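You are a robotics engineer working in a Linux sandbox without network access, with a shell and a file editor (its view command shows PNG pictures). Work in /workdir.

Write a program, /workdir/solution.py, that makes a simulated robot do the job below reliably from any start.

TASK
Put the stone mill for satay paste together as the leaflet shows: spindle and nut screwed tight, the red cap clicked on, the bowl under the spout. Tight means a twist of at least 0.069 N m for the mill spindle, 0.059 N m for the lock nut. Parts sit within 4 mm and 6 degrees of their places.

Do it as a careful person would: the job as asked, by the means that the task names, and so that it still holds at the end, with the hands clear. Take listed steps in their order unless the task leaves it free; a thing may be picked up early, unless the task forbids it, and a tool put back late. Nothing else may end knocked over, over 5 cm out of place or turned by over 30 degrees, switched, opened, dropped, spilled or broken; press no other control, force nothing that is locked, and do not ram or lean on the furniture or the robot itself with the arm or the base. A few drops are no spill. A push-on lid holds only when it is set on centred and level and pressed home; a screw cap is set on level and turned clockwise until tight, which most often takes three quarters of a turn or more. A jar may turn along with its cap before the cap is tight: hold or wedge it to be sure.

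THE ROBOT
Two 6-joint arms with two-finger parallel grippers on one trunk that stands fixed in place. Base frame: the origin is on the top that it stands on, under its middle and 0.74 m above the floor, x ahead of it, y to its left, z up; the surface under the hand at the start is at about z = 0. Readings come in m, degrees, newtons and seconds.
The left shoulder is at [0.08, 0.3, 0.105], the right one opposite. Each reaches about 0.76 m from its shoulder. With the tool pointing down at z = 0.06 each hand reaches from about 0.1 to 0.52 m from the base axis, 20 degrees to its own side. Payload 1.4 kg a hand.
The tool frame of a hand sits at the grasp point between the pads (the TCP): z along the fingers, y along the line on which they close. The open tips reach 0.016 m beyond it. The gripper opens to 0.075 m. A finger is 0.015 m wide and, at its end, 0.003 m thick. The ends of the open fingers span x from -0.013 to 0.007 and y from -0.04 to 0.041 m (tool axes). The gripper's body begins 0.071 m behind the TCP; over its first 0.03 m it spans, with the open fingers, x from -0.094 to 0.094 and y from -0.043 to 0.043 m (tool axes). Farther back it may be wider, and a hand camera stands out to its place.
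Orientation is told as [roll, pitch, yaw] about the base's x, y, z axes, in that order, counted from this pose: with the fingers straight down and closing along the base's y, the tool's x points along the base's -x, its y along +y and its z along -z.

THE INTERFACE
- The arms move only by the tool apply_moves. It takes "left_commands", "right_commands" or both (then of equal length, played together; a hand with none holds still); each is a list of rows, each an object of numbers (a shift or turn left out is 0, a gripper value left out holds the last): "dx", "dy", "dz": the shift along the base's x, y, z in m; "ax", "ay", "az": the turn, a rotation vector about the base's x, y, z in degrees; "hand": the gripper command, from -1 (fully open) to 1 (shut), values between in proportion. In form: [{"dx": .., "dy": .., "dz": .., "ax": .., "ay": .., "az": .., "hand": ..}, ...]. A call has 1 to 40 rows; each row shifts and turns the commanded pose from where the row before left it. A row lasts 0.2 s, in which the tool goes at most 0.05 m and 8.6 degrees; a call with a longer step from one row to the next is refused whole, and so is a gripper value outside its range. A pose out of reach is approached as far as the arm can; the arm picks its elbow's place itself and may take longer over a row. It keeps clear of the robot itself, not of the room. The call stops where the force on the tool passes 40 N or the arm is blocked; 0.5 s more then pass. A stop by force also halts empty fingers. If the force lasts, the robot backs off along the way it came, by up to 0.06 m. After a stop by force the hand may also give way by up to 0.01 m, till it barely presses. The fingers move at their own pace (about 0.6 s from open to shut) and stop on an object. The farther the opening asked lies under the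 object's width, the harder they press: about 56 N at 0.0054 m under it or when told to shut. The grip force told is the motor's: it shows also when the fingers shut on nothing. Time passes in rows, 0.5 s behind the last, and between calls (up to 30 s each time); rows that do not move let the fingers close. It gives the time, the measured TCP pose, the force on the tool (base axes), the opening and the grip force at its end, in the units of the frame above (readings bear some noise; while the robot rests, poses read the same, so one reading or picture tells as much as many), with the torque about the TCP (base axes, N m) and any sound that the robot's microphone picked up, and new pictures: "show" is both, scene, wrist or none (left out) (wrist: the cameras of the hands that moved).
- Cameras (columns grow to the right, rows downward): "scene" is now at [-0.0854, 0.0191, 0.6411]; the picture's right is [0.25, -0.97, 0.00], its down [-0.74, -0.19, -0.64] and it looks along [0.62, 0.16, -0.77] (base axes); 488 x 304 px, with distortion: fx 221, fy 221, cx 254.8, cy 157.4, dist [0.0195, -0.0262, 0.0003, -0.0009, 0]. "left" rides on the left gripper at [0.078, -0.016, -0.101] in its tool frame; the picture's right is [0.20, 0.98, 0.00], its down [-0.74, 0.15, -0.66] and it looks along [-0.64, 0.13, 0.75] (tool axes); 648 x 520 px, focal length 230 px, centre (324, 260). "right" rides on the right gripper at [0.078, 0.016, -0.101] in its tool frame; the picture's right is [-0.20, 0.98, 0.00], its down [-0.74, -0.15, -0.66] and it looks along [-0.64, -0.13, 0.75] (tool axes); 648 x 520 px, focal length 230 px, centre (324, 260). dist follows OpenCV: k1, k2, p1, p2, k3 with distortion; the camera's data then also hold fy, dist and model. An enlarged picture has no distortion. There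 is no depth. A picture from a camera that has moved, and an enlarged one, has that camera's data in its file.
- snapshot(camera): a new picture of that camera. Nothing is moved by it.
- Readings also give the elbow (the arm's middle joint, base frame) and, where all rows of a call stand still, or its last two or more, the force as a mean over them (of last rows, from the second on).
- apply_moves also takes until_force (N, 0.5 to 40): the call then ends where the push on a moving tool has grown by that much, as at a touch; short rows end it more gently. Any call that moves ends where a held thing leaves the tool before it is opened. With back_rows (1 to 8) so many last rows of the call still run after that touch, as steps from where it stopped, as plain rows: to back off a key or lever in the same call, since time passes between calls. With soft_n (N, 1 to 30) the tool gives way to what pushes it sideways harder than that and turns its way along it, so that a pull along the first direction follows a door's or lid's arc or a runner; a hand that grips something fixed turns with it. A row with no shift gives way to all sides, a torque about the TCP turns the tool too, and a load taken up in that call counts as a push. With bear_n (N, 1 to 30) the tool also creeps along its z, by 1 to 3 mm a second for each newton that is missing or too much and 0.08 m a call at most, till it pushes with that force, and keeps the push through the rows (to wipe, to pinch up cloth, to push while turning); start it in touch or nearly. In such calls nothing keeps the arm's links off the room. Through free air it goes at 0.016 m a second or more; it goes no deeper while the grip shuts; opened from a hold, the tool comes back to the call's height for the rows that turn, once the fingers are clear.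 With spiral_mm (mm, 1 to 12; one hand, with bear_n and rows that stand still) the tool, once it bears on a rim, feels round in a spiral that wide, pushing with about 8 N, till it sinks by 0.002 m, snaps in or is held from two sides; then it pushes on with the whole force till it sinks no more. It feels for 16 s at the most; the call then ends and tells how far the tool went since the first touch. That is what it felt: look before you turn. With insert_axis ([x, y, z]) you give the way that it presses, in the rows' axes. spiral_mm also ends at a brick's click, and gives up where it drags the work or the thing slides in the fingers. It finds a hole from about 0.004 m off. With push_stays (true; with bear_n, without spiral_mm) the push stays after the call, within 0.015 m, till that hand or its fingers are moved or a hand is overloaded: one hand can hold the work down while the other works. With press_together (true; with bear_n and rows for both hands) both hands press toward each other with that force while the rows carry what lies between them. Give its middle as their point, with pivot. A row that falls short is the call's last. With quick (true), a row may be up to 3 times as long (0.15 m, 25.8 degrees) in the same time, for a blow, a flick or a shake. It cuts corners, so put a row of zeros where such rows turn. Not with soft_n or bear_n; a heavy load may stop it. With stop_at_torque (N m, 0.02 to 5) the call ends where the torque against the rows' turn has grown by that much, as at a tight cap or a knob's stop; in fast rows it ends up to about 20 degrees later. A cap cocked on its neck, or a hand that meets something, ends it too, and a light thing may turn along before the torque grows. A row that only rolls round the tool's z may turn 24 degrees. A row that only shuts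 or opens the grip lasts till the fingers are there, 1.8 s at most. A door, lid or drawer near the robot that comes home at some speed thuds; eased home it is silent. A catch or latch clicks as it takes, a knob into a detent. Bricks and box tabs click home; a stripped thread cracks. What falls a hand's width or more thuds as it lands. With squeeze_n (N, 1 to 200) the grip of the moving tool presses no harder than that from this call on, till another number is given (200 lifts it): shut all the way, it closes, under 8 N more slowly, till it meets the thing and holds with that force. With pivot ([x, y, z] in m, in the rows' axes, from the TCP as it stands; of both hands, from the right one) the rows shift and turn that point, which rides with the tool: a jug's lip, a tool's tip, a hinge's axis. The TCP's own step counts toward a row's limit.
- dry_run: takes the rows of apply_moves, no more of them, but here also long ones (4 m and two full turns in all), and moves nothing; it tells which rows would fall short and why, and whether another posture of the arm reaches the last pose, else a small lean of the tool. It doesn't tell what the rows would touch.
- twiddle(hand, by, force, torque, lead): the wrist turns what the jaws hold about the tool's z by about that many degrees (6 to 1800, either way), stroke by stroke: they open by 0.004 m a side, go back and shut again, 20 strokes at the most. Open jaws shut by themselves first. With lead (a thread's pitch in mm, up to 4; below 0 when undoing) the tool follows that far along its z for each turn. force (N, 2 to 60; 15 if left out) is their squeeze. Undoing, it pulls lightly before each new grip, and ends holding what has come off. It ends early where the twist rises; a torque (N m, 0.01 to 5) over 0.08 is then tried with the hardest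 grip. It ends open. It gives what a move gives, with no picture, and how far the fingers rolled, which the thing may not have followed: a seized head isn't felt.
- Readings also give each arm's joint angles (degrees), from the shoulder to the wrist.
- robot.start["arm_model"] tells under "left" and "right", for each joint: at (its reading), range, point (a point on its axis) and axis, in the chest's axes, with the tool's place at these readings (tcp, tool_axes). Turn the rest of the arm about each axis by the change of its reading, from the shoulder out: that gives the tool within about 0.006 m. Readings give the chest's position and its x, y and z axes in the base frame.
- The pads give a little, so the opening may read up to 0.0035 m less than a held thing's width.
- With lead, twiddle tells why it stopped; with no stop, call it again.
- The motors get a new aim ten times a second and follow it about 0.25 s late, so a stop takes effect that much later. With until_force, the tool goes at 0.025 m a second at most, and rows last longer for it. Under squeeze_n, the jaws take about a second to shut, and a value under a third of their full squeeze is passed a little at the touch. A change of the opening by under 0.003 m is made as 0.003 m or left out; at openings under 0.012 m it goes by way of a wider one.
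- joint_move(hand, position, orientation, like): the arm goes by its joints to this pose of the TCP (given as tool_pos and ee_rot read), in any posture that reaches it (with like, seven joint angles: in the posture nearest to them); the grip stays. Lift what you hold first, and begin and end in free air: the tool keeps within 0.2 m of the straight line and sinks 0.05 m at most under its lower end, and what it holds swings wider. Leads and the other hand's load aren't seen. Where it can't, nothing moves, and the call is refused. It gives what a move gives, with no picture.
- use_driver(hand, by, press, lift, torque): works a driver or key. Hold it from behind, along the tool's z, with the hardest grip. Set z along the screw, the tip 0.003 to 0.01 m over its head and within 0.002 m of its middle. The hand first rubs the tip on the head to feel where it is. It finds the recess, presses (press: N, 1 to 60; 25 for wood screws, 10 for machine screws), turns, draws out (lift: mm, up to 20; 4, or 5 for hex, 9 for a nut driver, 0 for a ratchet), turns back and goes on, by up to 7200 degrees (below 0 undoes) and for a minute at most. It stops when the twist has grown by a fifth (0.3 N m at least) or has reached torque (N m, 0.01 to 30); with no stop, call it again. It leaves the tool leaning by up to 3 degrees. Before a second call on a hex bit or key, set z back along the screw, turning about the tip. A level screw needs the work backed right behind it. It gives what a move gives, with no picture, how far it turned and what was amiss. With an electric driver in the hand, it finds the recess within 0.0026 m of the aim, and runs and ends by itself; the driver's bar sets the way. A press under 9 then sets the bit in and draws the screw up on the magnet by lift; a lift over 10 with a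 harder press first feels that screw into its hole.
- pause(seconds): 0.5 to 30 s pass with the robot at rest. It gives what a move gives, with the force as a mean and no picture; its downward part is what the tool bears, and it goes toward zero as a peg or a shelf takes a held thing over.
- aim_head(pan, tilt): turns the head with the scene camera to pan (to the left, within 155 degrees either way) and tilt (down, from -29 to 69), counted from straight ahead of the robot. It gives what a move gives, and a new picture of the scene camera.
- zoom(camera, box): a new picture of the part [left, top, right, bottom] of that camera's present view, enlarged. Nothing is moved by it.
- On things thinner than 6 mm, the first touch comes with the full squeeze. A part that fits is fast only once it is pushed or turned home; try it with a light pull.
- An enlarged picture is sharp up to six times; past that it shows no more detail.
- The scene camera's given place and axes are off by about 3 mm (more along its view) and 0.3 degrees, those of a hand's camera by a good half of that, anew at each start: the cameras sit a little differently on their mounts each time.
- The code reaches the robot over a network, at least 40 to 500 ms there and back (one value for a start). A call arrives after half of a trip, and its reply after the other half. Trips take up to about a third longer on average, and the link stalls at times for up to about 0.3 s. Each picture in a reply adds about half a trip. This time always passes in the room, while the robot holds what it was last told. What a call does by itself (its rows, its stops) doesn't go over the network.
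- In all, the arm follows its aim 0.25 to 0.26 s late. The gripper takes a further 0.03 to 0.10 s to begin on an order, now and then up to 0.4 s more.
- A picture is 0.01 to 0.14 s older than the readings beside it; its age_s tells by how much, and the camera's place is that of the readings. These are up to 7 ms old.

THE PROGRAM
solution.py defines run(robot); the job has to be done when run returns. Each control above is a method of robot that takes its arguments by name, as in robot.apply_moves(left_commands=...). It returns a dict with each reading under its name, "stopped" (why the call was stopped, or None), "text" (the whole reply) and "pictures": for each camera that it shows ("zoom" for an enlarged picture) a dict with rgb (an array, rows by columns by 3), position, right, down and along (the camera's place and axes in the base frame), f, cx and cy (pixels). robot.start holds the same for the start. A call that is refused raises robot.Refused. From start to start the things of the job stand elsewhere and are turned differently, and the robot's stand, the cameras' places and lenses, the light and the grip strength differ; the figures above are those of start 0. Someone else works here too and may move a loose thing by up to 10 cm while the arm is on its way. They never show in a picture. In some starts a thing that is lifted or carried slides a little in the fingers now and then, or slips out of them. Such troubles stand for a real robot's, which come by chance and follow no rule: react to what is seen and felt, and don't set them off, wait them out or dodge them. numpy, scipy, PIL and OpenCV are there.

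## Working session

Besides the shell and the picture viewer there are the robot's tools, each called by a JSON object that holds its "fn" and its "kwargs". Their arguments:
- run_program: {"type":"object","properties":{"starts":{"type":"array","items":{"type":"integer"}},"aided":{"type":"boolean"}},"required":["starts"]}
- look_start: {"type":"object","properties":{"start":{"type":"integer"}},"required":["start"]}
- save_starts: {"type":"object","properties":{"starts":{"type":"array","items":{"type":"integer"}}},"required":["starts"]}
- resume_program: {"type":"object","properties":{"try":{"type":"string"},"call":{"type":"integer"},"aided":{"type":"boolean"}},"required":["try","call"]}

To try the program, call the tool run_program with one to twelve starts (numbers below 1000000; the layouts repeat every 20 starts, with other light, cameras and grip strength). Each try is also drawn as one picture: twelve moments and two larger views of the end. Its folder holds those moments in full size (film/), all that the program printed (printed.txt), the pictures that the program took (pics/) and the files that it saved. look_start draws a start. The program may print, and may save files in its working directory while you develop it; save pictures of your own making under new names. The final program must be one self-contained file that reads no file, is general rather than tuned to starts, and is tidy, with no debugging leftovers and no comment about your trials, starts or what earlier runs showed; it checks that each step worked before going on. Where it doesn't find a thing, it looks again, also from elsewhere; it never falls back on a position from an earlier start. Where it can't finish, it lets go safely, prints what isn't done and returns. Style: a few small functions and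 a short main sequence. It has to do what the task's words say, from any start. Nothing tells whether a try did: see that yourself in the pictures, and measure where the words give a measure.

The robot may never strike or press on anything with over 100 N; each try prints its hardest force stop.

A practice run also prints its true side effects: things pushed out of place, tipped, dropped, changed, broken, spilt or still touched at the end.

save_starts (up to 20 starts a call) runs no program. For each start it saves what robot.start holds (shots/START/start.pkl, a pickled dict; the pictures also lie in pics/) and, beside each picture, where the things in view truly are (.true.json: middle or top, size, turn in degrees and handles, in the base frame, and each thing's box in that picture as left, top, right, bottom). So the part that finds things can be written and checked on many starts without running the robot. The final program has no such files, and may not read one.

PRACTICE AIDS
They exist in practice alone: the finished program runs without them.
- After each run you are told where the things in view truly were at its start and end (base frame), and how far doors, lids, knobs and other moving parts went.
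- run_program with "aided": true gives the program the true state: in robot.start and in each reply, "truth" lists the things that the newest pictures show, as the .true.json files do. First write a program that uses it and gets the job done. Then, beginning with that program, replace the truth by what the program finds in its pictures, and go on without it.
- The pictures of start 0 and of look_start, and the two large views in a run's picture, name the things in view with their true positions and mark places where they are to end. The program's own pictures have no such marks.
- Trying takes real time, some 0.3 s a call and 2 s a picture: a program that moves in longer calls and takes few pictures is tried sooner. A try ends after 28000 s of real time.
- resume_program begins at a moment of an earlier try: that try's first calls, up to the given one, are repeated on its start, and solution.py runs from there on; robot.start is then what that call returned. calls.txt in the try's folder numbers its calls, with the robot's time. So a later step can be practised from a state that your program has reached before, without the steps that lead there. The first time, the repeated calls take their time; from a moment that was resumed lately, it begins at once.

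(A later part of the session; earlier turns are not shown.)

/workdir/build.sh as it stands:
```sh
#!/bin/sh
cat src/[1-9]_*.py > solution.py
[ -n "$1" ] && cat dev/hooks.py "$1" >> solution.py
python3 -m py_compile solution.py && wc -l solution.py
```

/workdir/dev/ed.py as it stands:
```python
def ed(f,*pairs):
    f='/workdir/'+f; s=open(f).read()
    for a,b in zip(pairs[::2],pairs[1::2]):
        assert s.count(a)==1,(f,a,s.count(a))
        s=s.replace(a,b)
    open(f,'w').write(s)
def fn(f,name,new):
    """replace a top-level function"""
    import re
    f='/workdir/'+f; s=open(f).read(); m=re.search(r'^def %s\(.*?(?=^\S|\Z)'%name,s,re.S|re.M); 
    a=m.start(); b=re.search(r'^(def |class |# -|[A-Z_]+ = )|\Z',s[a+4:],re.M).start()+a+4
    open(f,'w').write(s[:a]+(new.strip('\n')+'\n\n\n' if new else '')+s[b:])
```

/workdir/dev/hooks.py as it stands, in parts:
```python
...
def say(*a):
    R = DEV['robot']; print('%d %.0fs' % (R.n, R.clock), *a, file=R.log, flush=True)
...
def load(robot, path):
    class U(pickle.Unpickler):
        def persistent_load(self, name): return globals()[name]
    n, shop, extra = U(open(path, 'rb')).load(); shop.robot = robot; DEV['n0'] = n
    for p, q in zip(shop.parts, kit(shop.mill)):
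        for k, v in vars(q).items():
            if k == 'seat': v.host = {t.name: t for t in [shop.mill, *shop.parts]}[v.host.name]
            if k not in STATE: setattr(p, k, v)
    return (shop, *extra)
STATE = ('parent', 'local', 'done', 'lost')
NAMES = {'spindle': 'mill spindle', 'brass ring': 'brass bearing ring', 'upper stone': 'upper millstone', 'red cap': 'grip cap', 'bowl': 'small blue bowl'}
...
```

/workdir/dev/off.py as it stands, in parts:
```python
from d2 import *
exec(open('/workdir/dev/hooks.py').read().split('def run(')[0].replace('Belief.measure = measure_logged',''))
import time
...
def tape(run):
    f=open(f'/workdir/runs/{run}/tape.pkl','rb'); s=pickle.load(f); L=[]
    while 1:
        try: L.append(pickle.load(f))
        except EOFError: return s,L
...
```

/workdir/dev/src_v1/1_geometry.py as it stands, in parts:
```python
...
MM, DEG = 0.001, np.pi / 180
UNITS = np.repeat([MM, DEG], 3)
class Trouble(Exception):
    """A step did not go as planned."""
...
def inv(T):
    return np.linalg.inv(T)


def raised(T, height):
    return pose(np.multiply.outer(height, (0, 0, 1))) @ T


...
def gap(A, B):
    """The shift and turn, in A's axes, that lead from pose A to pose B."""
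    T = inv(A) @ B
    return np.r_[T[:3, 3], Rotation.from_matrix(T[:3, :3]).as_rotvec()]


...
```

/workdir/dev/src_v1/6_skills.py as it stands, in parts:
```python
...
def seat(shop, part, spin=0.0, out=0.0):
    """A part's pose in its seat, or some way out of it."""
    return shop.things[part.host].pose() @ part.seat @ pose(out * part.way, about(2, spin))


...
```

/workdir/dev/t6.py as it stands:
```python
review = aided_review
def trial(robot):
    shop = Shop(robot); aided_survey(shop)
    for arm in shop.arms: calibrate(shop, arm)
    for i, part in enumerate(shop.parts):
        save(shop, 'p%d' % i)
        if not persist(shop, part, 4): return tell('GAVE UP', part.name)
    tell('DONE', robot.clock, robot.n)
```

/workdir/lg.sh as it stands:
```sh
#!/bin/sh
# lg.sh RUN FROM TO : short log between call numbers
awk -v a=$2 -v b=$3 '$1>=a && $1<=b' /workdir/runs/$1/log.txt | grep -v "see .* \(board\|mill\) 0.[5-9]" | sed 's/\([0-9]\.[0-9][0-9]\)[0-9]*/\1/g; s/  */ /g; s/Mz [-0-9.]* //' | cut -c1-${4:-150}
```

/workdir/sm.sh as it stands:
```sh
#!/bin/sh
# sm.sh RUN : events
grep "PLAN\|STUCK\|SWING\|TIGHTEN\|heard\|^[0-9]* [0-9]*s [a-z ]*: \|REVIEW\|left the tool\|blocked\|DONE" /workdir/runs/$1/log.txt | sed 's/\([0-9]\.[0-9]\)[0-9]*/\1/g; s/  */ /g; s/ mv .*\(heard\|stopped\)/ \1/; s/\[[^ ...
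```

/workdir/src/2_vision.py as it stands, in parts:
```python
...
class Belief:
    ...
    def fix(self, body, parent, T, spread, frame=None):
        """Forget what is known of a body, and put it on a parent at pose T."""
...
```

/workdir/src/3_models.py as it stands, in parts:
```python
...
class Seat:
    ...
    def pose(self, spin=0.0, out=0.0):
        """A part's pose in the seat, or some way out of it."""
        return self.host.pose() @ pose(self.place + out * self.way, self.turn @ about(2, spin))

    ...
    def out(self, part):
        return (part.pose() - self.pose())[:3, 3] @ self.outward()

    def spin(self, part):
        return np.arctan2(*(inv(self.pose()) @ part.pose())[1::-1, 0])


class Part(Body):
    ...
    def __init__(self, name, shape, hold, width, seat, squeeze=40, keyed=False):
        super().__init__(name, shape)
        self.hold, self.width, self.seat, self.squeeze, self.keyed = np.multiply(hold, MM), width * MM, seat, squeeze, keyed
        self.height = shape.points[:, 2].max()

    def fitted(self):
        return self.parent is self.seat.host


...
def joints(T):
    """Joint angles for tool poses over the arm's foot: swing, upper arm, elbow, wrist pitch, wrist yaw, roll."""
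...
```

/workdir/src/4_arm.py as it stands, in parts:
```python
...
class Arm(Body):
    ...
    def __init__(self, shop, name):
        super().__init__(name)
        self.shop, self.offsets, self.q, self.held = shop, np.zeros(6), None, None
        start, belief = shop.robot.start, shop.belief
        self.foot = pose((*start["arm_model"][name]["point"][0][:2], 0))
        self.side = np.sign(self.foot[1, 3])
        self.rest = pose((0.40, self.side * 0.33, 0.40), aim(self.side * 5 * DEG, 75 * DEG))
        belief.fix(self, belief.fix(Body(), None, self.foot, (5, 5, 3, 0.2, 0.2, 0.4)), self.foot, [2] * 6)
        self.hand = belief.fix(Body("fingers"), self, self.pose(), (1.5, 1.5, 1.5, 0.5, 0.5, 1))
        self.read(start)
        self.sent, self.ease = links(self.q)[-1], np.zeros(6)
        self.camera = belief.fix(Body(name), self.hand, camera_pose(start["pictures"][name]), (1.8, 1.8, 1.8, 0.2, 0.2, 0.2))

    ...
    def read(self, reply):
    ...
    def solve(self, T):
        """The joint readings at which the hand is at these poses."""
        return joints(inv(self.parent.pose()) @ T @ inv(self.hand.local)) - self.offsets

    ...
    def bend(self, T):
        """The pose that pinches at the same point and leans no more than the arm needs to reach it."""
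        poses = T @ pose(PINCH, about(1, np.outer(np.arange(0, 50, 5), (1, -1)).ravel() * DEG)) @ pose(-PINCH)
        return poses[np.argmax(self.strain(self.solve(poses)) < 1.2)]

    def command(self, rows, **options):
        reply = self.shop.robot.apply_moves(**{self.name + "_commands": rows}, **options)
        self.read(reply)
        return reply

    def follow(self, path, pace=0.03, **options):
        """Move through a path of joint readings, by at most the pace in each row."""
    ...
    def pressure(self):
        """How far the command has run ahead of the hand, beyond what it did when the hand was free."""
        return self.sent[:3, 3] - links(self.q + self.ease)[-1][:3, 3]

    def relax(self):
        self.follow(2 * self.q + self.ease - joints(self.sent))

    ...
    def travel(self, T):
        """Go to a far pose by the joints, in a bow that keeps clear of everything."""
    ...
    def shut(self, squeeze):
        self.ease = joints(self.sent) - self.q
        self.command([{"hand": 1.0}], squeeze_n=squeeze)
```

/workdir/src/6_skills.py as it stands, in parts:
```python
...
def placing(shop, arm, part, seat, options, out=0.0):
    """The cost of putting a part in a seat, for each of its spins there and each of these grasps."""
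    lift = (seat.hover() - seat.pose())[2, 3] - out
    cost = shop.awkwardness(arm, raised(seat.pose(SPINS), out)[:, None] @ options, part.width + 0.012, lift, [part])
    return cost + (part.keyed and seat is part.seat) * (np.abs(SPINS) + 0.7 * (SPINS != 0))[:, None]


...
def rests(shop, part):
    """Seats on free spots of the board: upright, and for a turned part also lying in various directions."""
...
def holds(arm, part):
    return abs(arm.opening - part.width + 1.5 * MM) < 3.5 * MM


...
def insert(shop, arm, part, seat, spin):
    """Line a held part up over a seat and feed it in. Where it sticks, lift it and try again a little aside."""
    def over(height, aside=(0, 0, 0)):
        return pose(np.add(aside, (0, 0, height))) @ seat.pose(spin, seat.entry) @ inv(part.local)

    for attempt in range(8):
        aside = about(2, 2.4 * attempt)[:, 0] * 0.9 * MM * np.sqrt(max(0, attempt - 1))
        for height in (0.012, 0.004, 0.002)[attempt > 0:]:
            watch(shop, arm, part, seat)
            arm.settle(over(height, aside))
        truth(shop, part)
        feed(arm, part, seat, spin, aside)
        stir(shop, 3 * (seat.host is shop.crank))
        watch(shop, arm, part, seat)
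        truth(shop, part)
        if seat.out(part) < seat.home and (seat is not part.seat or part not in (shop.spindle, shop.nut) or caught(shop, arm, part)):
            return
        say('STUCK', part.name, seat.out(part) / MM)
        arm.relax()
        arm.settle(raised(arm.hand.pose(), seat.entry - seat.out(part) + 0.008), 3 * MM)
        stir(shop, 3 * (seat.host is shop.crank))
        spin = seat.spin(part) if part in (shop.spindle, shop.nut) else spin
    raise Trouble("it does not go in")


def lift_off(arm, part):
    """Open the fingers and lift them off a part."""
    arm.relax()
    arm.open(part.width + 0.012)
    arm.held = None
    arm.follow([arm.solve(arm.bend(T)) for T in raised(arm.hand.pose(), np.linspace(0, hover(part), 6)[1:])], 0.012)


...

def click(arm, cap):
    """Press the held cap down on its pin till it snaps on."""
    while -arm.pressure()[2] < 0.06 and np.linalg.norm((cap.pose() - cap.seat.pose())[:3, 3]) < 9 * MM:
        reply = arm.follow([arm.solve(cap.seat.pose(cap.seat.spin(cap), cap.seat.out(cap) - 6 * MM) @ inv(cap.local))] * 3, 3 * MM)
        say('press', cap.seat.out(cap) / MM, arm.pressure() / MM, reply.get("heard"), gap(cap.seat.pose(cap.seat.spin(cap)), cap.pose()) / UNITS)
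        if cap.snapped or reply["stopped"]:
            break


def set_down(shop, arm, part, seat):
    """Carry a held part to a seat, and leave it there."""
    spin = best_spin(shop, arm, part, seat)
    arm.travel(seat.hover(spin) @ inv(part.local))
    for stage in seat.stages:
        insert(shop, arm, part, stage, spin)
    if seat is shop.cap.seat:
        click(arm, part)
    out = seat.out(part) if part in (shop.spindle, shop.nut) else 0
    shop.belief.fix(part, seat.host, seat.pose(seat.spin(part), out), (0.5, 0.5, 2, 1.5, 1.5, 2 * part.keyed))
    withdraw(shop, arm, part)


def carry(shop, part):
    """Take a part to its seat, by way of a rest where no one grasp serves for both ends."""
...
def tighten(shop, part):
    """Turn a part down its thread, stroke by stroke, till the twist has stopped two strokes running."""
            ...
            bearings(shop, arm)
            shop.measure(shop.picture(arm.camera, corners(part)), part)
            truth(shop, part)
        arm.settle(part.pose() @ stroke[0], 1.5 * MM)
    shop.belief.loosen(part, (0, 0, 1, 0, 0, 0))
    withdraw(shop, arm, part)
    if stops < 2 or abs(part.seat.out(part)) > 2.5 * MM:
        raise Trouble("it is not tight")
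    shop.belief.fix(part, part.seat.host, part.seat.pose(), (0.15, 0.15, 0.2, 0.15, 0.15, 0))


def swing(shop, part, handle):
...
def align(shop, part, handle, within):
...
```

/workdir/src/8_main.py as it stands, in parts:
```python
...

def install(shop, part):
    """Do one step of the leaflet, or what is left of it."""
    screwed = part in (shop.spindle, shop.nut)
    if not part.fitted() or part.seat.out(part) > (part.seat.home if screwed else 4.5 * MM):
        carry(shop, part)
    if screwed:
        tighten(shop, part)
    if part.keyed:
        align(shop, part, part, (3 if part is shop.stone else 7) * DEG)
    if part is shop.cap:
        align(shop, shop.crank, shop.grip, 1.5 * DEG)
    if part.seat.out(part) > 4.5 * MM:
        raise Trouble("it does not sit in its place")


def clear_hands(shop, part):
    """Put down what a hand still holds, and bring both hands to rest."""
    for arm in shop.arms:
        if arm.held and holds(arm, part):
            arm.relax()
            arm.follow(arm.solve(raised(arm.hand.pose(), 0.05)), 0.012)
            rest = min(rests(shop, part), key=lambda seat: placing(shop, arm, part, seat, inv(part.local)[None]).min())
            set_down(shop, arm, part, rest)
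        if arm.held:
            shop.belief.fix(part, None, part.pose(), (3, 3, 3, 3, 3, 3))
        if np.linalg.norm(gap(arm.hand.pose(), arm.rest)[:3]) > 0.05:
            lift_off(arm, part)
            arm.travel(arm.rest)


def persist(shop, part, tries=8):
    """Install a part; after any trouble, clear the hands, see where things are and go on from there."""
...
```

```bash
cd /workdir; grep -h -o "heard[^|]*" runs/018_start*/log.txt | sort | uniq -c | sort -rn | head; python3 - <<'E'
import sys; sys.path.insert(0,'dev')
from off import *
s,L=tape('018_start16')
for i,(n,kw,r) in enumerate(L):
    if r.get('heard'): print(i,n,repr(r['heard']))
print(list(L[-1][2].keys()))
E
./lg.sh 018_start16 924 1100 | grep -v " see " | head -90 | cut -c1-140
```

```text
      3 heard: snap
      1 heard: pop
971 apply_moves 'snap'
986 apply_moves 'pop'
['stopped', 'text', 'taken', 'truth', 'pictures']
924 1453s TRUTH upper stone [0.41, 0.02, 0.12] -90.0 0 belief [414.54 25.37 123.96] out -0.2 spin 0.3
924 1453s TRUTH crank arm [0.41, -0.02, 0.18] -93.0 2 belief [411.98 -20.36 182.25] out 0.3 spin -2.7
924 1453s TRUTH crank grip [0.41, -0.06, 0.18] 136.0 2 belief [410.08 -65.18 182.44] out -0.0 spin -131.4
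924 1453s SAVED p8 call 924
924 1453s PLAN red cap left cost 1.7 lean 45 [-70.12 67.4 84.73 72.32 4.02 -2.98] seat
925 1455s mv l 1 [0. 0. 0.] p [402.4 330.6 399.5] F [0.2, -0.6, -0.4] o 39.4 0.2 
926 1462s mv l 29 [-169.63 -479.51 -320.97] p [ 235.4 -148.2 81.9] F [0.2, 1.2, 1.2] o 39.4 0.0 
929 1464s mv l 5 [ -3.75 -3.69 -32.78] p [ 231.2 -153.6 49. ] F [-1.1, 3.4, -0.3] o 39.4 0.0 
931 1466s mv l 4 [ 0.43 1.16 -19.61] p [ 231.1 -151.2 29.7] F [0.1, 0.5, 0.6] o 39.4 0.1 
932 1467s mv l 3 [ 0.43 -0.99 -0.24] p [ 230.9 -151.3 29.3] F [-0.6, 1.6, -0.3] o 39.4 0.1 
933 1468s mv l 3 [ 0.51 -0.8 0.07] p [ 230.8 -151.9 29.2] F [-0.1, 2.5, 0.3] o 39.4 0.0 
934 1470s mv l 3 [ 0.5 -0.33 0.12] p [ 231.5 -152.6 29.3] F [-1.6, 1.3, -1.0] o 39.4 0.1 
936 1471s mv l 3 [1.27 0.44 0.56] p [ 232.3 -153.3 29.8] F [0.7, 1.0, 0.8] o 39.4 0.0 
937 1473s mv l 3 [0.38 0.91 0.05] p [ 232.3 -153.2 29.8] F [-0.1, 0.7, 0.6] o 39.4 0.0 
938 1474s mv l 3 [0.33 0.73 0.04] p [ 232.7 -152.5 29.2] F [-0.4, -2.2, 0.2] o 39.4 0.3 
939 1476s mv l 1 [0. 0. 0.] {'squeeze_n': 40} p [ 232.7 -152.8 29.2] F [-1.3, 0.4, -0.1] o 16.8 34.7 
940 1478s mv l 7 [ 0.33 0.52 49.99] p [ 232.6 -151. 72.4] F [-0.2, -0.3, -1.0] o 16.6 33.6 
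941 1483s mv l 20 [176.59 87.99 192.06] p [409.9 -61.3 269.9] F [-3.4, 4.0, -4.1] o 16.6 34.3 
945 1486s mv l 5 [ -0.26 -1.21 -24.45] p [410.7 -64. 241.6] F [1.7, -1.1, 2.0] o 16.6 34.3 
946 1487s mv l 3 [-0.85 1.19 3.08] p [410.1 -63. 244.2] F [1.1, -1.1, 1.3] o 16.6 34.2 
947 1489s mv l 3 [-0.32 0.34 0.88] p [409.7 -62.8 245.9] F [0.7, -1.8, 0.2] o 16.6 33.7 
951 1491s mv l 3 [-0.55 -0.03 -9.01] p [408. -61.8 236.1] F [1.7, -2.7, 2.4] o 16.6 33.7 
952 1492s mv l 3 [ 0.92 -0.83 0.63] p [409.1 -62.6 240.2] F [-0.2, 1.2, -1.9] o 16.6 34.7 
953 1494s mv l 3 [ 0.04 -0.17 -2.32] p [409.3 -62.8 239.5] F [0.9, -0.5, 1.8] o 16.6 34.1 
954 1495s mv l 3 [-0.09 -0.02 -1.57] p [409.3 -63. 237. ] F [0.9, -0.2, 0.4] o 16.6 33.9 
958 1497s mv l 3 [ 0.39 -0.46 -2.52] p [410.6 -64. 229.8] F [2.0, -0.6, 1.3] o 16.6 34.4 
959 1499s mv l 3 [-0.73 0.43 3.75] p [410.3 -63.5 234. ] F [1.1, -0.8, 0.3] o 16.6 34.4 
960 1500s mv l 3 [-0.43 0.03 0.34] p [410. -63.8 234.1] F [1.4, -1.3, 1.6] o 16.6 33.3 
960 1500s TRUTH red cap [0.40, -0.06, 0.22] -86.0 2 belief [409.9 -66.76 223.98] out 9.6 spin 10.1
961 1501s mv l 2 [-0.31 0.39 -4.98] p [409.5 -63.8 230.8] F [2.8, -3.8, 1.1] o 16.6 34.3 
961 1501s feed 6.35 -4.38 [ 0.42 -0.22 0. 0.04 -0.36 0.03]
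962 1502s mv l 2 [ 0.21 0.47 -5.96] p [409.4 -63.2 226.6] F [2.5, -1.3, 1.0] o 16.6 34.1 
962 1502s feed 2.11 -2.61 [-0.19 -0.3 0. -0.08 -0.08 0.1 ]
963 1503s mv l 3 [ 0.33 -0.05 -6. ] p [410.1 -64.4 224.8] F [1.5, -1.3, 2.2] o 16.6 33.6 
963 1503s feed 0.40 1.61 [ 1.3 0.33 0. 0.34 -0.76 0.04]
964 1505s mv l 3 [-0.36 1.18 -5.91] p [410.6 -64.5 224.3] F [-0.9, 0.7, 2.7] o 16.6 33.9 
964 1505s feed -0.06 7.04 [ 1.5 0.91 -0. 0.8 -0.81 -0.29]
965 1506s mv l 3 [-0.86 1.29 -5.88] p [411.1 -64.1 224. ] F [-0.7, 0.5, 1.8] o 16.6 33.7 
965 1506s feed -0.36 12.63 [ 1.18 1.49 -0. 0.85 -0.89 -0.09]
968 1506s TRUTH red cap [0.41, -0.06, 0.21] -87.0 3 belief [411. -67.99 213.85] out -0.0 spin 9.9
969 1508s mv l 2 [-0.03 -0.07 -8. ] p [412.1 -64.1 223.3] F [1.4, -1.5, 6.9] o 16.6 34.1 
969 1508s press -0.59 [ -5.93 2.96 -19.91] None [ 2. 2.53 -0.59 1.71 -2.4 0.04]
970 1509s mv l 2 [-0.03 -0.07 -8. ] p [412.7 -64.6 222.1] F [0.7, -0.8, 7.9] o 16.6 33.6 
970 1509s press -1.69 [ -6.57 3.4 -26.71] None [ 2.76 3.19 -1.69 2.22 -3.01 0.06]
971 1510s mv l 2 [-0.03 -0.07 -8. ] p [413.9 -65. 221.3] F [-0.2, 0.7, 8.2] o 16.6 34.2 
971 1510s press -2.37 [ -7.82 3.73 -33.91] None [ 3.52 4.49 -2.37 2.86 -3.78 0.09]
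972 1511s mv l 2 [-0.03 -0.07 -8. ] p [414.7 -65.6 219.8] F [-0.7, 1.4, 10.0] o 16.6 34.3 heard: snap
972 1511s press -3.74 [ -8.66 4.27 -40.41] snap [ 4.45 5.36 -3.74 3.54 -4.52 0.14]
973 1512s mv l 2 [-0.03 -0.07 -8. ] p [415.9 -65.8 219.4] F [-1.6, 2.4, 11.6] o 16.6 33.7 
973 1512s press -4.00 [ -9.91 4.4 -48.01] None [ 5.02 6.71 -4.01 4.27 -5.34 0.2 ]
974 1514s mv l 2 [-0.03 -0.07 -8. ] p [416.8 -66.1 218.7] F [-3.7, 3.3, 11.1] o 16.6 33.6 
974 1514s press -4.54 [-10.85 4.64 -55.32] None [ 5.69 7.74 -4.55 5.01 -6.28 0.28]
975 1514s mv l 2 [-0.03 -0.07 -8. ] p [419.1 -66.2 218.1] F [-2.7, 4.1, 13.0] o 16.6 34.0 
975 1514s press -5.03 [-13.2 4.67 -62.71] None [ 6.31 10.16 -5.03 5.63 -6.95 0.34]
976 1516s mv l 2 [-0.03 -0.07 -8. ] p [420.3 -66.5 217.5] F [-3.5, 4.6, 14.3] o 16.6 34.4 
976 1516s press -5.48 [-14.44 4.91 -70.11] None [ 6.99 11.48 -5.48 6.35 -7.78 0.43]
977 1517s mv l 2 [-0.03 -0.07 -8. ] p [421.5 -67.5 217. ] F [-4.9, 6.1, 16.2] o 16.6 34.5 
977 1517s press -5.80 [-15.69 5.84 -77.6 ] None [ 8.38 12.7 -5.8 7.12 -8.58 0.53]
978 1518s mv l 2 [-0.03 -0.07 -8. ] p [423. -67.7 216.4] F [-6.3, 7.3, 14.7] o 16.6 34.3 
978 1518s press -6.25 [-17.23 5.98 -85. ] None [ 9. 14.32 -6.26 7.82 -9.3 0.64]
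979 1519s mv l 2 [-0.03 -0.07 -8. ] p [425.5 -67.4 215.6] F [-6.6, 8.7, 16.6] o 16.6 33.5 
979 1519s press -6.94 [-19.77 5.61 -92.19] None [ 9.24 17.01 -6.94 8.55 -9.88 0.74]
980 1520s mv l 2 [-0.03 -0.07 -8. ] p [427.7 -68.3 211.3] F [-8.0, 9.0, 16.1] o 16.6 34.7 
980 1520s press -11.11 [-22.01 6.43 -95.87] None [ 10.71 19.13 -11.12 9.03 -10.4 0.82]
981 1521s mv l 2 [-0.03 -0.07 -8. ] p [429.9 -69.1 209.1] F [-7.9, 10.1, 16.6] o 16.6 33.7 
981 1521s press -13.18 [ -24.24 7.16 -101.66] None [ 12.12 21.28 -13.18 9.64 -10.94 0.93]
982 1522s mv l 2 [-0.03 -0.07 -8. ] p [434.2 -70.6 206.9] F [-7.6, 10.4, 19.0] o 16.8 36.1 
982 1522s press -15.14 [ -28.59 8.59 -107.43] None [ 14.6 25.48 -15.15 10.58 -11.87 1.1 ]
983 1524s mv l 3 [-0.03 -0.07 -8. ] p [441.9 -75.9 203.4] F [-7.0, 8.3, 16.4] o 16.2 30.3 
983 1524s press -18.13 [ -36.34 13.82 -111.86] None [ 21.62 32.52 -18.13 12.11 -13.71 1.46]
984 1525s mv l 3 [-0.03 -0.07 -8. ] p [444.2 -76.8 201. ] F [-7.4, 9.9, 17.5] o 15.6 32.4 
984 1525s press -20.42 [ -38.67 14.64 -117.44] None [ 23.03 34.69 -20.43 12.42 -14.1 1.54]
984 1525s red cap: it does not click
985 1526s mv l 5 [ 14.43 11.79 130.79] p [424.9 -65.9 221.1] F [2.2, -4.8, -0.6] o 15.6 32.8 
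986 1528s mv l 5 [ 0.21 0.46 50. ] p [415.6 -63.1 225.2] F [4.6, -6.9, -6.1] o 15.8 33.4 
987 1535s mv l 29 [-149.88 -49.54 -164.02] p [273.1 -99.6 101.9] F [-0.4, 0.8, 0.3] o 15.6 33.3 heard: pop
991 1539s mv l 8 [ -9.92 -7.36 -64.89] p [ 263.8 -104. 34.8] F [-1.0, 1.2, 0.0] o 15.6 33.2 
992 1541s mv l 3 [-0.5 -2.37 1.77] p [ 262.8 -105.1 34.9] F [-0.6, 0.3, 1.4] o 15.6 33.1 
993 1542s mv l 3 [ 0.26 -1.3 1.48] p [ 263.4 -106.9 36.9] F [-1.1, 1.2, -1.1] o 15.6 33.4 
997 1544s mv l 3 [ 0.39 0.87 -6.93] p [ 263.2 -106.1 29.3] F [-1.2, 1.1, 0.8] o 15.6 33.1 
998 1546s mv l 3 [0.47 0.05 0.54] p [ 263.6 -105.8 29.4] F [-1.1, 0.0, -0.5] o 15.6 33.1 
1002 1548s mv l 3 [-0.44 0.87 -1.28] p [ 264. -106.8 29.7] F [0.7, 0.1, -0.1] o 15.6 33.4 
1003 1549s mv l 3 [-0.67 1.49 -1.27] p [ 263. -106.4 28.2] F [0.3, -0.9, 0.6] o 15.6 33.0 
1004 1550s mv l 3 [ 0.11 1.03 -0.06] p [ 263.1 -106.3 28.1] F [-0.1, -0.6, 0.8] o 15.6 32.6 
1005 1552s mv l 3 [0.04 0.82 0.01] p [ 263.1 -106.3 28.1] F [0.7, -1.0, 0.7] o 15.6 32.8 
1006 1553s mv l 3 [0.04 0.82 0.01] p [ 263.3 -105.3 28.1] F [0.5, 0.1, -0.7] o 15.6 33.7 
1006 1553s TRUTH red cap [0.25, -0.09, 0.02] -108.0 11 belief [ 264.87 -116. 21.81] out -189.1 spin -7.2
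1007 1554s mv l 2 [-0.18 0.32 -4.95] p [ 262.9 -105.7 27.9] F [0.4, -0.7, 1.1] o 15.6 32.8 
1007 1554s feed 5.82 3.62 [ 0.83 -0.11 0. 0.08 -0.19 0.01]
1008 1555s mv l 3 [ 0.21 0.7 -5.96] p [ 264.3 -107.4 27.4] F [-0.5, 0.7, 2.7] o 15.6 33.3 
```

```bash
cd /workdir; python3 - <<'E'
import sys; sys.path.insert(0,'dev')
from ed import *
ed('src/4_arm.py',
'''        self.shop, self.offsets, self.q, self.held = shop, np.zeros(6), None, None
''','''        self.shop, self.offsets, self.q, self.held, self.heard = shop, np.zeros(6), None, None, ""
''',
'''        self.read(reply)
        return reply
''','''        self.read(reply)
        self.heard += reply.get("heard") or ""
        return reply
''',
'''        self.ease = joints(self.sent) - self.q
''','''        self.ease, self.heard = joints(self.sent) - self.q, ""
''')
ed('src/3_models.py',
'''        self.height = shape.points[:, 2].max()
''','''        self.height, self.fast = shape.points[:, 2].max(), False
''')
fn('src/6_skills.py','click','''
def click(arm, cap):
    """Press the held cap down on its pin, and tell whether it has snapped on."""
    while "snap" not in arm.heard and -arm.pressure()[2] < 0.06 and np.linalg.norm((cap.pose() - cap.seat.pose())[:3, 3]) < 9 * MM:
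        reply = arm.follow([arm.solve(cap.seat.pose(cap.seat.spin(cap), cap.seat.out(cap) - 6 * MM) @ inv(cap.local))] * 3, 3 * MM)
        say('press', cap.seat.out(cap) / MM, arm.pressure() / MM, reply.get("heard"), gap(cap.seat.pose(cap.seat.spin(cap)), cap.pose()) / UNITS)
        if reply["stopped"]:
            break
    return "snap" in arm.heard
''')
ed('src/6_skills.py',
'''        click(arm, part)
''','''        part.fast = click(arm, part)
''',
'''        if seat.out(part) < seat.home and (''','''        if "snap" in arm.heard or seat.out(part) < seat.home and (''',
'''    shop.belief.fix(part, part.seat.host, part.seat.pose(), (0.15, 0.15, 0.2, 0.15, 0.15, 0))
''','''    shop.belief.fix(part, part.seat.host, part.seat.pose(), (0.15, 0.15, 0.2, 0.15, 0.15, 0))
    part.fast = True
''')
fn('src/8_main.py','install','''
def install(shop, part):
    """Do one step of the leaflet, or what is left of it."""
    screwed = part in (shop.spindle, shop.nut)
    if not part.fitted() or part.seat.out(part) > (part.seat.home if screwed else 4.5 * MM) or part is shop.cap and not part.fast:
        carry(shop, part)
    if screwed and not part.fast:
        tighten(shop, part)
    if part.keyed:
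        align(shop, part, part, (3 if part is shop.stone else 7) * DEG)
    if part is shop.cap:
        if not part.fast:
            raise Trouble("it has not clicked on")
        align(shop, shop.crank, shop.grip, 1.5 * DEG)
    if part.seat.out(part) > 4.5 * MM:
        raise Trouble("it does not sit in its place")
''')
fn('src/8_main.py','clear_hands','''
def clear_hands(shop, part):
    """Put down what a hand still holds, and bring both hands to rest."""
    for arm in shop.arms:
        if arm.held and holds(arm, part) and "snap" not in arm.heard:
            arm.relax()
            arm.follow(arm.solve(arm.bend(raised(arm.hand.pose(), 0.05))), 0.012)
            rest = min(rests(shop, part), key=lambda seat: placing(shop, arm, part, seat, inv(part.local)[None], 4 * MM).min())
            set_down(shop, arm, part, rest)
        if arm.held:
            part.fast = "snap" in arm.heard
            shop.belief.fix(part, None, part.pose(), (3, 3, 3, 3, 3, 3))
        if np.linalg.norm(gap(arm.hand.pose(), arm.rest)[:3]) > 0.05:
            lift_off(arm, part)
            arm.travel(arm.rest)
''')
ed('dev/hooks.py',"STATE = ('parent', 'local', 'done', 'lost')","STATE = ('parent', 'local', 'fast')",
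"""            if k == 'seat': v.host = {t.name: t for t in [shop.mill, *shop.parts]}[v.host.name]
""","""            if k == 'seat':
                for st in v.stages: st.host = {t.name: t for t in [shop.mill, *shop.parts]}[st.host.name]
""",
"""    return (shop, *extra)
""","""        if not hasattr(p, 'fast'): p.fast = p.fitted()
    for a in shop.arms: a.heard = ''
    return (shop, *extra)
""")
E
./from.sh 018_start16 8
```

```text
1198 solution.py
924 1453s SAVED p8 call 924
```

{"fn": "resume_program", "kwargs": {"try": "018_start16", "call": 924, "aided": true}}

```text
start 16: the program ran to its end; ended at 1681 s after 176 calls; force stops 0; side effects: none; picture: runs/019_start16/film.png
truly, at the start (base frame, m): brass bearing ring middle [0.274, 0.185, 0.019], turned -90.0 degrees; upper millstone middle [0.31, 0.374, 0.034], turned -178.0 degrees; crank arm middle [0.275, -0.257, 0.051], turned 81.0 degrees; white washer middle [0.274, 0.12, 0.018], turned -90.0 degrees; crank grip middle [0.471, -0.268, 0.033], turned 106.0 degrees; feed hopper middle [0.379, 0.176, 0.039], turned -144.0 degrees; small blue bowl middle [0.388, -0.279, 0.025], turned 81.0 degrees; mill spindle middle [0.474, 0.345, 0.055], turned -90.0 degrees; lock nut middle [0.324, 0.215, 0.016], turned 83.0 degrees; grip cap middle [0.232, -0.154, 0.016], turned -104.0 degrees; stone mill base middle [0.414, -0.02, 0.054], turned -90.0 degrees; stone mill board middle [0.374, -0.015, 0.014], turned -90.0 degrees; stone mill leaflet middle [0.661, -0.069, 0.133], turned -91.0 degrees
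truly, at the end (base frame, m): upper millstone middle [0.415, 0.025, 0.124], turned -90.0 degrees; crank arm middle [0.412, -0.021, 0.182], turned -91.0 degrees; drive peg middle [0.414, -0.013, 0.147], turned 143.0 degrees; white washer middle [0.415, 0.024, 0.163], turned 92.0 degrees; crank grip middle [0.411, -0.066, 0.182], turned 138.0 degrees; feed hopper middle [0.415, 0.062, 0.15], turned -146.0 degrees; small blue bowl middle [0.414, -0.097, 0.039], turned 129.0 degrees; mill spindle middle [0.414, 0.025, 0.135], turned -140.0 degrees; lock nut middle [0.414, 0.025, 0.172], turned 119.0 degrees; grip cap middle [0.411, -0.067, 0.214], turned -87.0 degrees
DONE 1681.0 176
```

View /workdir/runs/019_start16/film.png

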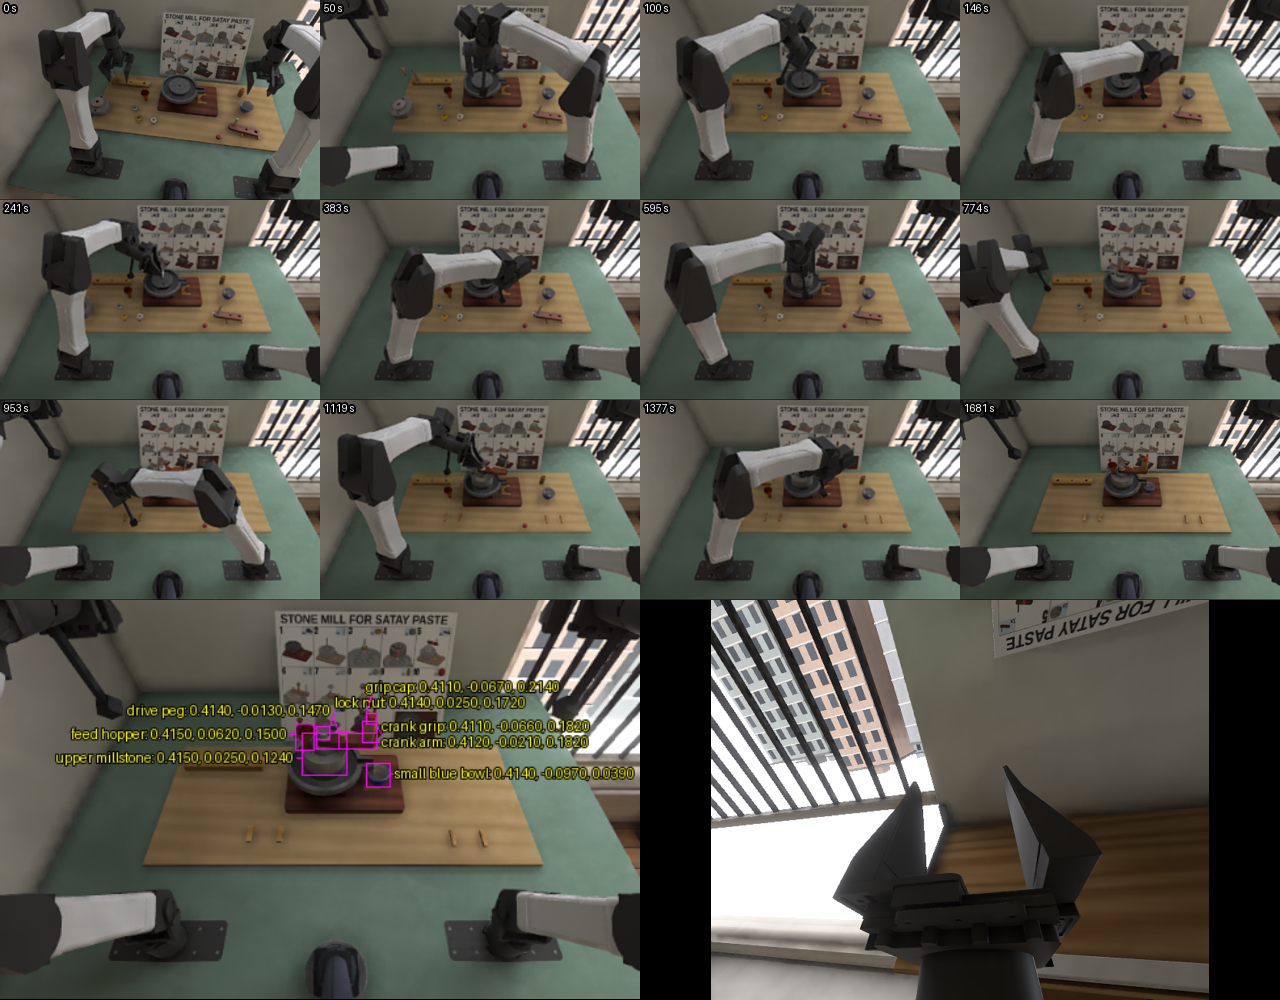

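```bash
cd /workdir; ./sm.sh 019_start16; ./lg.sh 019_start16 0 200 | grep -v " mv " | grep -v "see .* 0\.[6-9]" | cut -c1-130
```

```text
0 0s PLAN red cap left cost 1.7 lean 45 ;58 1528s heard: snap;65 1538s PLAN feed hopper right cost 0.1 lean 45 ;123 1614s PLAN bowl right cost 0.2 lean 53 ;176 1681s DONE 1681.0 176;
0 0s SAVED p8 call 924
0 0s PLAN red cap left cost 1.7 lean 45 [-70.12 67.4 84.73 72.32 4.02 -2.98] seat
24 1488s see scene f1264 mill 0.00 [ 0. 0. 0. 0. -0. -0.] MISS
34 1499s see scene f1264 mill 0.00 [ 0. 0. -0. 0. 0. -0.] MISS
34 1499s see scene f1264 red cap 0.39 [-0.1 -0.08 -0.1 -0.01 0.01 -0.01] 
40 1504s see scene f1264 red cap 0.50 [-0.67 -0.71 0.11 -0.09 0.17 -0.02] 
43 1509s TRUTH red cap [0.40, -0.06, 0.22] -87.0 2 belief [409.49 -66.2 224.9 ] out 10.5 spin 10.0
44 1510s feed 4.93 -3.43 [ 0.16 1.33 0. -0.17 -0.05 0.02]
45 1511s feed 0.39 -2.00 [ 1.04 -0.14 0. 0.13 -0.33 -0.1 ]
46 1512s feed 0.15 3.64 [ 1.06 0.06 0. 0.82 -0.81 0.1 ]
47 1514s feed -0.47 8.94 [ 0.87 1.04 -0. 0.65 -0.69 0.03]
48 1515s feed -0.84 14.48 [ 1.49 1.38 -0. 0.71 -0.89 -0.04]
51 1515s see left f700 crank arm 0.00 [ 0. 0. 0. 0. -0. 0.] MISS
51 1515s see scene f1264 red cap 0.35 [0. 0. 0. 0. 0. 0.] MISS
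51 1515s TRUTH red cap [0.41, -0.06, 0.21] -87.0 2 belief [411.48 -68.14 213.94] out -0.1 spin 10.0
52 1518s press -0.56 [ -5.07 1.86 -19.85] None [ 1.51 2.53 -0.57 0.66 -0.93 0.01]
53 1520s press -0.82 [ -6.35 4.16 -25.43] None [ 2.58 1.19 -0.82 0.72 -1.01 0.01]
54 1521s press -1.53 [ -8.72 5.88 -30.55] None [ 2.16 2.38 -1.53 0.77 -1.09 0.01]
55 1523s press -1.85 [-11.09 7.7 -36.1 ] None [ 2.22 2.33 -1.85 0.66 -0.93 0.01]
56 1525s press -2.23 [-13.27 9.73 -41.55] None [ 2.43 2.12 -2.23 0.72 -1.01 0.01]
57 1526s press -2.63 [-15.34 12.17 -47. ] None [ 2.79 1.96 -2.63 0.71 -0.89 0.01]
58 1528s press -3.63 [-17.11 14.22 -51.84] snap [ 2.4 1.72 -3.63 0.77 -0.97 0.01]
62 1532s see left f230 mill 0.00 [-0. 0. 0. 0. 0. 0.] MISS
63 1532s see left f375 mill 0.00 [0. 0. 0. 0. 0. 0.] MISS
63 1532s see left f375 upper stone 0.00 [ 0. 0. 0. 0. -0. 0.] MISS
63 1532s see left f375 upper stone 0.00 [ 0. 0. 0. 0. -0. 0.] MISS
65 1538s TRUTH upper stone [0.41, 0.02, 0.12] -90.0 0 belief [414.39 25.38 123.96] out -0.2 spin -0.3
65 1538s TRUTH crank arm [0.41, -0.02, 0.18] -91.0 2 belief [412.72 -20.96 182.07] out 0.5 spin -1.2
65 1538s TRUTH red cap [0.41, -0.06, 0.21] -87.0 2 belief [412.05 -67.4 213.19] out -0.6 spin 10.1
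65 1538s SAVED p9 call 989
65 1538s PLAN feed hopper right cost 0.1 lean 45 [ 54.44 50.51 121.79 49.41 2.09 -3.09] seat
74 1552s see right f700 feed hopper 0.57 [-0.36 1.03 -0.56 0.05 0.02 -0.01] 
83 1569s see right f230 mill 0.00 [0. 0. 0. 0. 0. 0.] MISS
85 1569s see scene f1265 feed hopper 0.50 [-0.5 -0.18 -0.3 0.01 -0.1 0. ] 
95 1580s see scene f1265 feed hopper 0.47 [-0.02 -0.01 -0.01 0.01 -0.05 -0.01] 
101 1585s see scene f1265 feed hopper 0.40 [ 0.07 0.03 0.03 0.01 -0.04 -0.01] 
108 1596s TRUTH feed hopper [0.41, 0.06, 0.16] -146.0 1 belief [415.05 62.61 162.94] out 11.5 spin -59.7
109 1597s feed 8.63 2.55 [ 0.37 0.09 0. 0.01 -0.21 -0.13]
110 1598s feed -0.06 -0.07 [-0.05 0.01 -0. 0.01 -0.21 -0.13]
111 1600s feed -0.98 4.77 [-2.19 -0.85 -0. -0.18 0.58 -0.18]
112 1601s feed -0.81 10.45 [-3.12 -2.3 -0. -0.22 1.42 0.23]
113 1602s feed -1.49 15.37 [-3.4 -0.3 -0. -0.44 1.11 0.21]
116 1602s see right f700 upper stone 0.55 [-0.14 0.28 -0.06 -0.04 -0.02 0.03] 
116 1602s see scene f1264 upper stone 0.59 [ 0.03 -0.05 0. 0. -0. 0.02] 
116 1602s see scene f1264 feed hopper 0.40 [-0.16 0.02 0.03 -0.02 -0.01 -0.01] 
116 1602s TRUTH feed hopper [0.41, 0.06, 0.15] -146.0 2 belief [415.49 63.28 150.72] out -0.7 spin -59.7
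120 1608s see right f230 mill 0.00 [-0. 0. 0. -0. -0. 0.] MISS
121 1608s see right f366 mill 0.00 [-0. 0. 0. -0. -0. -0.] MISS
123 1614s TRUTH upper stone [0.41, 0.02, 0.12] -90.0 0 belief [414.45 25.4 123.96] out -0.2 spin 2.3
123 1614s TRUTH crank arm [0.41, -0.02, 0.18] -91.0 2 belief [412.56 -20.88 182.18] out 0.4 spin -1.4
123 1614s TRUTH feed hopper [0.41, 0.06, 0.15] -146.0 0 belief [413.87 61.88 151.43] out 0.0 spin -59.7
123 1614s SAVED p10 call 1047
123 1614s PLAN bowl right cost 0.2 lean 53 [ -0.26 102.57 44.22 81.88 9.89 -9.06] seat
162 1664s TRUTH bowl [0.41, -0.12, 0.04] 130.0 0 belief [ 413.48 -124.69 44.15] out 28.0 spin -139.9
163 1665s feed 25.14 2.52 [ 0.29 0.13 1.1 -0.1 -0.09 0.22]
164 1666s feed 19.10 2.53 [-0.47 -0.74 0.94 -0.14 0.03 -0.33]
165 1668s feed 5.79 3.07 [ 0.12 0.21 -0.41 0.27 0.11 0.14]
166 1669s feed -1.94 1.51 [-0.09 -0.39 1.54 -0.3 -0.03 -0.21]
169 1669s see right f700 mill 0.43 [ 0. 0.07 -0.03 -0.06 -0.04 0.01] 
169 1669s see scene f1264 bowl 0.50 [ 0.07 -0.14 -0.04 -0. 0. 0. ] 
169 1669s TRUTH bowl [0.41, -0.09, 0.04] 129.0 0 belief [414.59 -96.23 40.9 ] out -0.9 spin -140.3
176 1681s TRUTH upper stone [0.41, 0.02, 0.12] -90.0 0 belief [414.52 25.38 123.93] out -0.2 spin 2.9
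176 1681s TRUTH crank arm [0.41, -0.02, 0.18] -91.0 2 belief [412.31 -20.86 182.2 ] out 0.3 spin -1.6
176 1681s TRUTH bowl [0.41, -0.09, 0.03] 129.0 0 belief [413.87 -96.77 39.53] out -0.3 spin -140.3
176 1681s DONE 1681.0 176
```

```bash
cd /workdir; ./lg.sh 019_start16 44 60 | grep " mv " | cut -c1-120; python3 - <<'E'
import sys; sys.path.insert(0,'dev')
from ed import *
ed('src/6_skills.py','-arm.pressure()[2] < 0.06','-arm.pressure()[2] < 0.09')
E
./build.sh dev/t6.py
```

```text
44 1510s mv l 2 [ 0.02 -0.25 -5. ] p [411.5 -63.8 230.3] F [1.5, -1.8, 2.3] o 16.6 33.8 
45 1511s mv l 3 [-1.35 0.08 -6.01] p [410.1 -64.7 225.7] F [-1.1, 1.6, -2.2] o 16.6 34.2 
46 1512s mv l 3 [ 0.08 1.07 -5.95] p [410.1 -64.6 225.4] F [-4.7, 5.4, -3.9] o 16.6 34.2 
47 1514s mv l 2 [ 0.08 0.98 -5.89] p [411.1 -64.3 224.8] F [-0.3, 0.5, 1.4] o 16.6 34.2 
48 1515s mv l 3 [-0.91 0.69 -5.92] p [411.5 -64.8 224.4] F [1.0, 0.9, 2.9] o 16.6 34.1 
52 1518s mv l 5 [-1.78 1.49 -5.86] p [412.2 -64.4 223.9] F [-1.4, -0.1, 2.5] o 16.6 34.0 
53 1520s mv l 5 [-2.48 1.1 -5.88] p [411. -65.6 223.6] F [-1.5, 1.7, 2.4] o 16.6 34.1 
54 1521s mv l 5 [-1.27 2.31 -5.83] p [412.1 -65. 222.9] F [0.3, -1.0, 5.8] o 16.6 33.8 
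55 1523s mv l 5 [-2.37 1.72 -5.84] p [412.1 -65.1 222.6] F [0.9, -0.3, 6.3] o 16.6 34.0 
56 1525s mv l 5 [-2.37 1.83 -5.86] p [411.9 -65.3 222.2] F [-0.1, 0.5, 7.5] o 16.6 33.7 
57 1526s mv l 5 [-2.17 2.04 -5.84] p [411.8 -65.7 221.8] F [-1.2, 1.7, 6.1] o 16.6 33.7 
58 1528s mv l 5 [-2.07 2.45 -5.84] p [411.5 -65.3 220.8] F [-0.6, 1.5, 7.6] o 16.6 33.9 heard: snap
59 1529s mv l 2 [11.89 -8.4 58.18] p [411.2 -61.2 226.1] F [-3.2, 3.6, -3.8] o 16.6 33.7 
60 1530s mv l 1 [0. 0. 0.] p [408.9 -61. 226.7] F [1.5, -0.5, 0.8] o 29.6 0.2 
1198 solution.py
```

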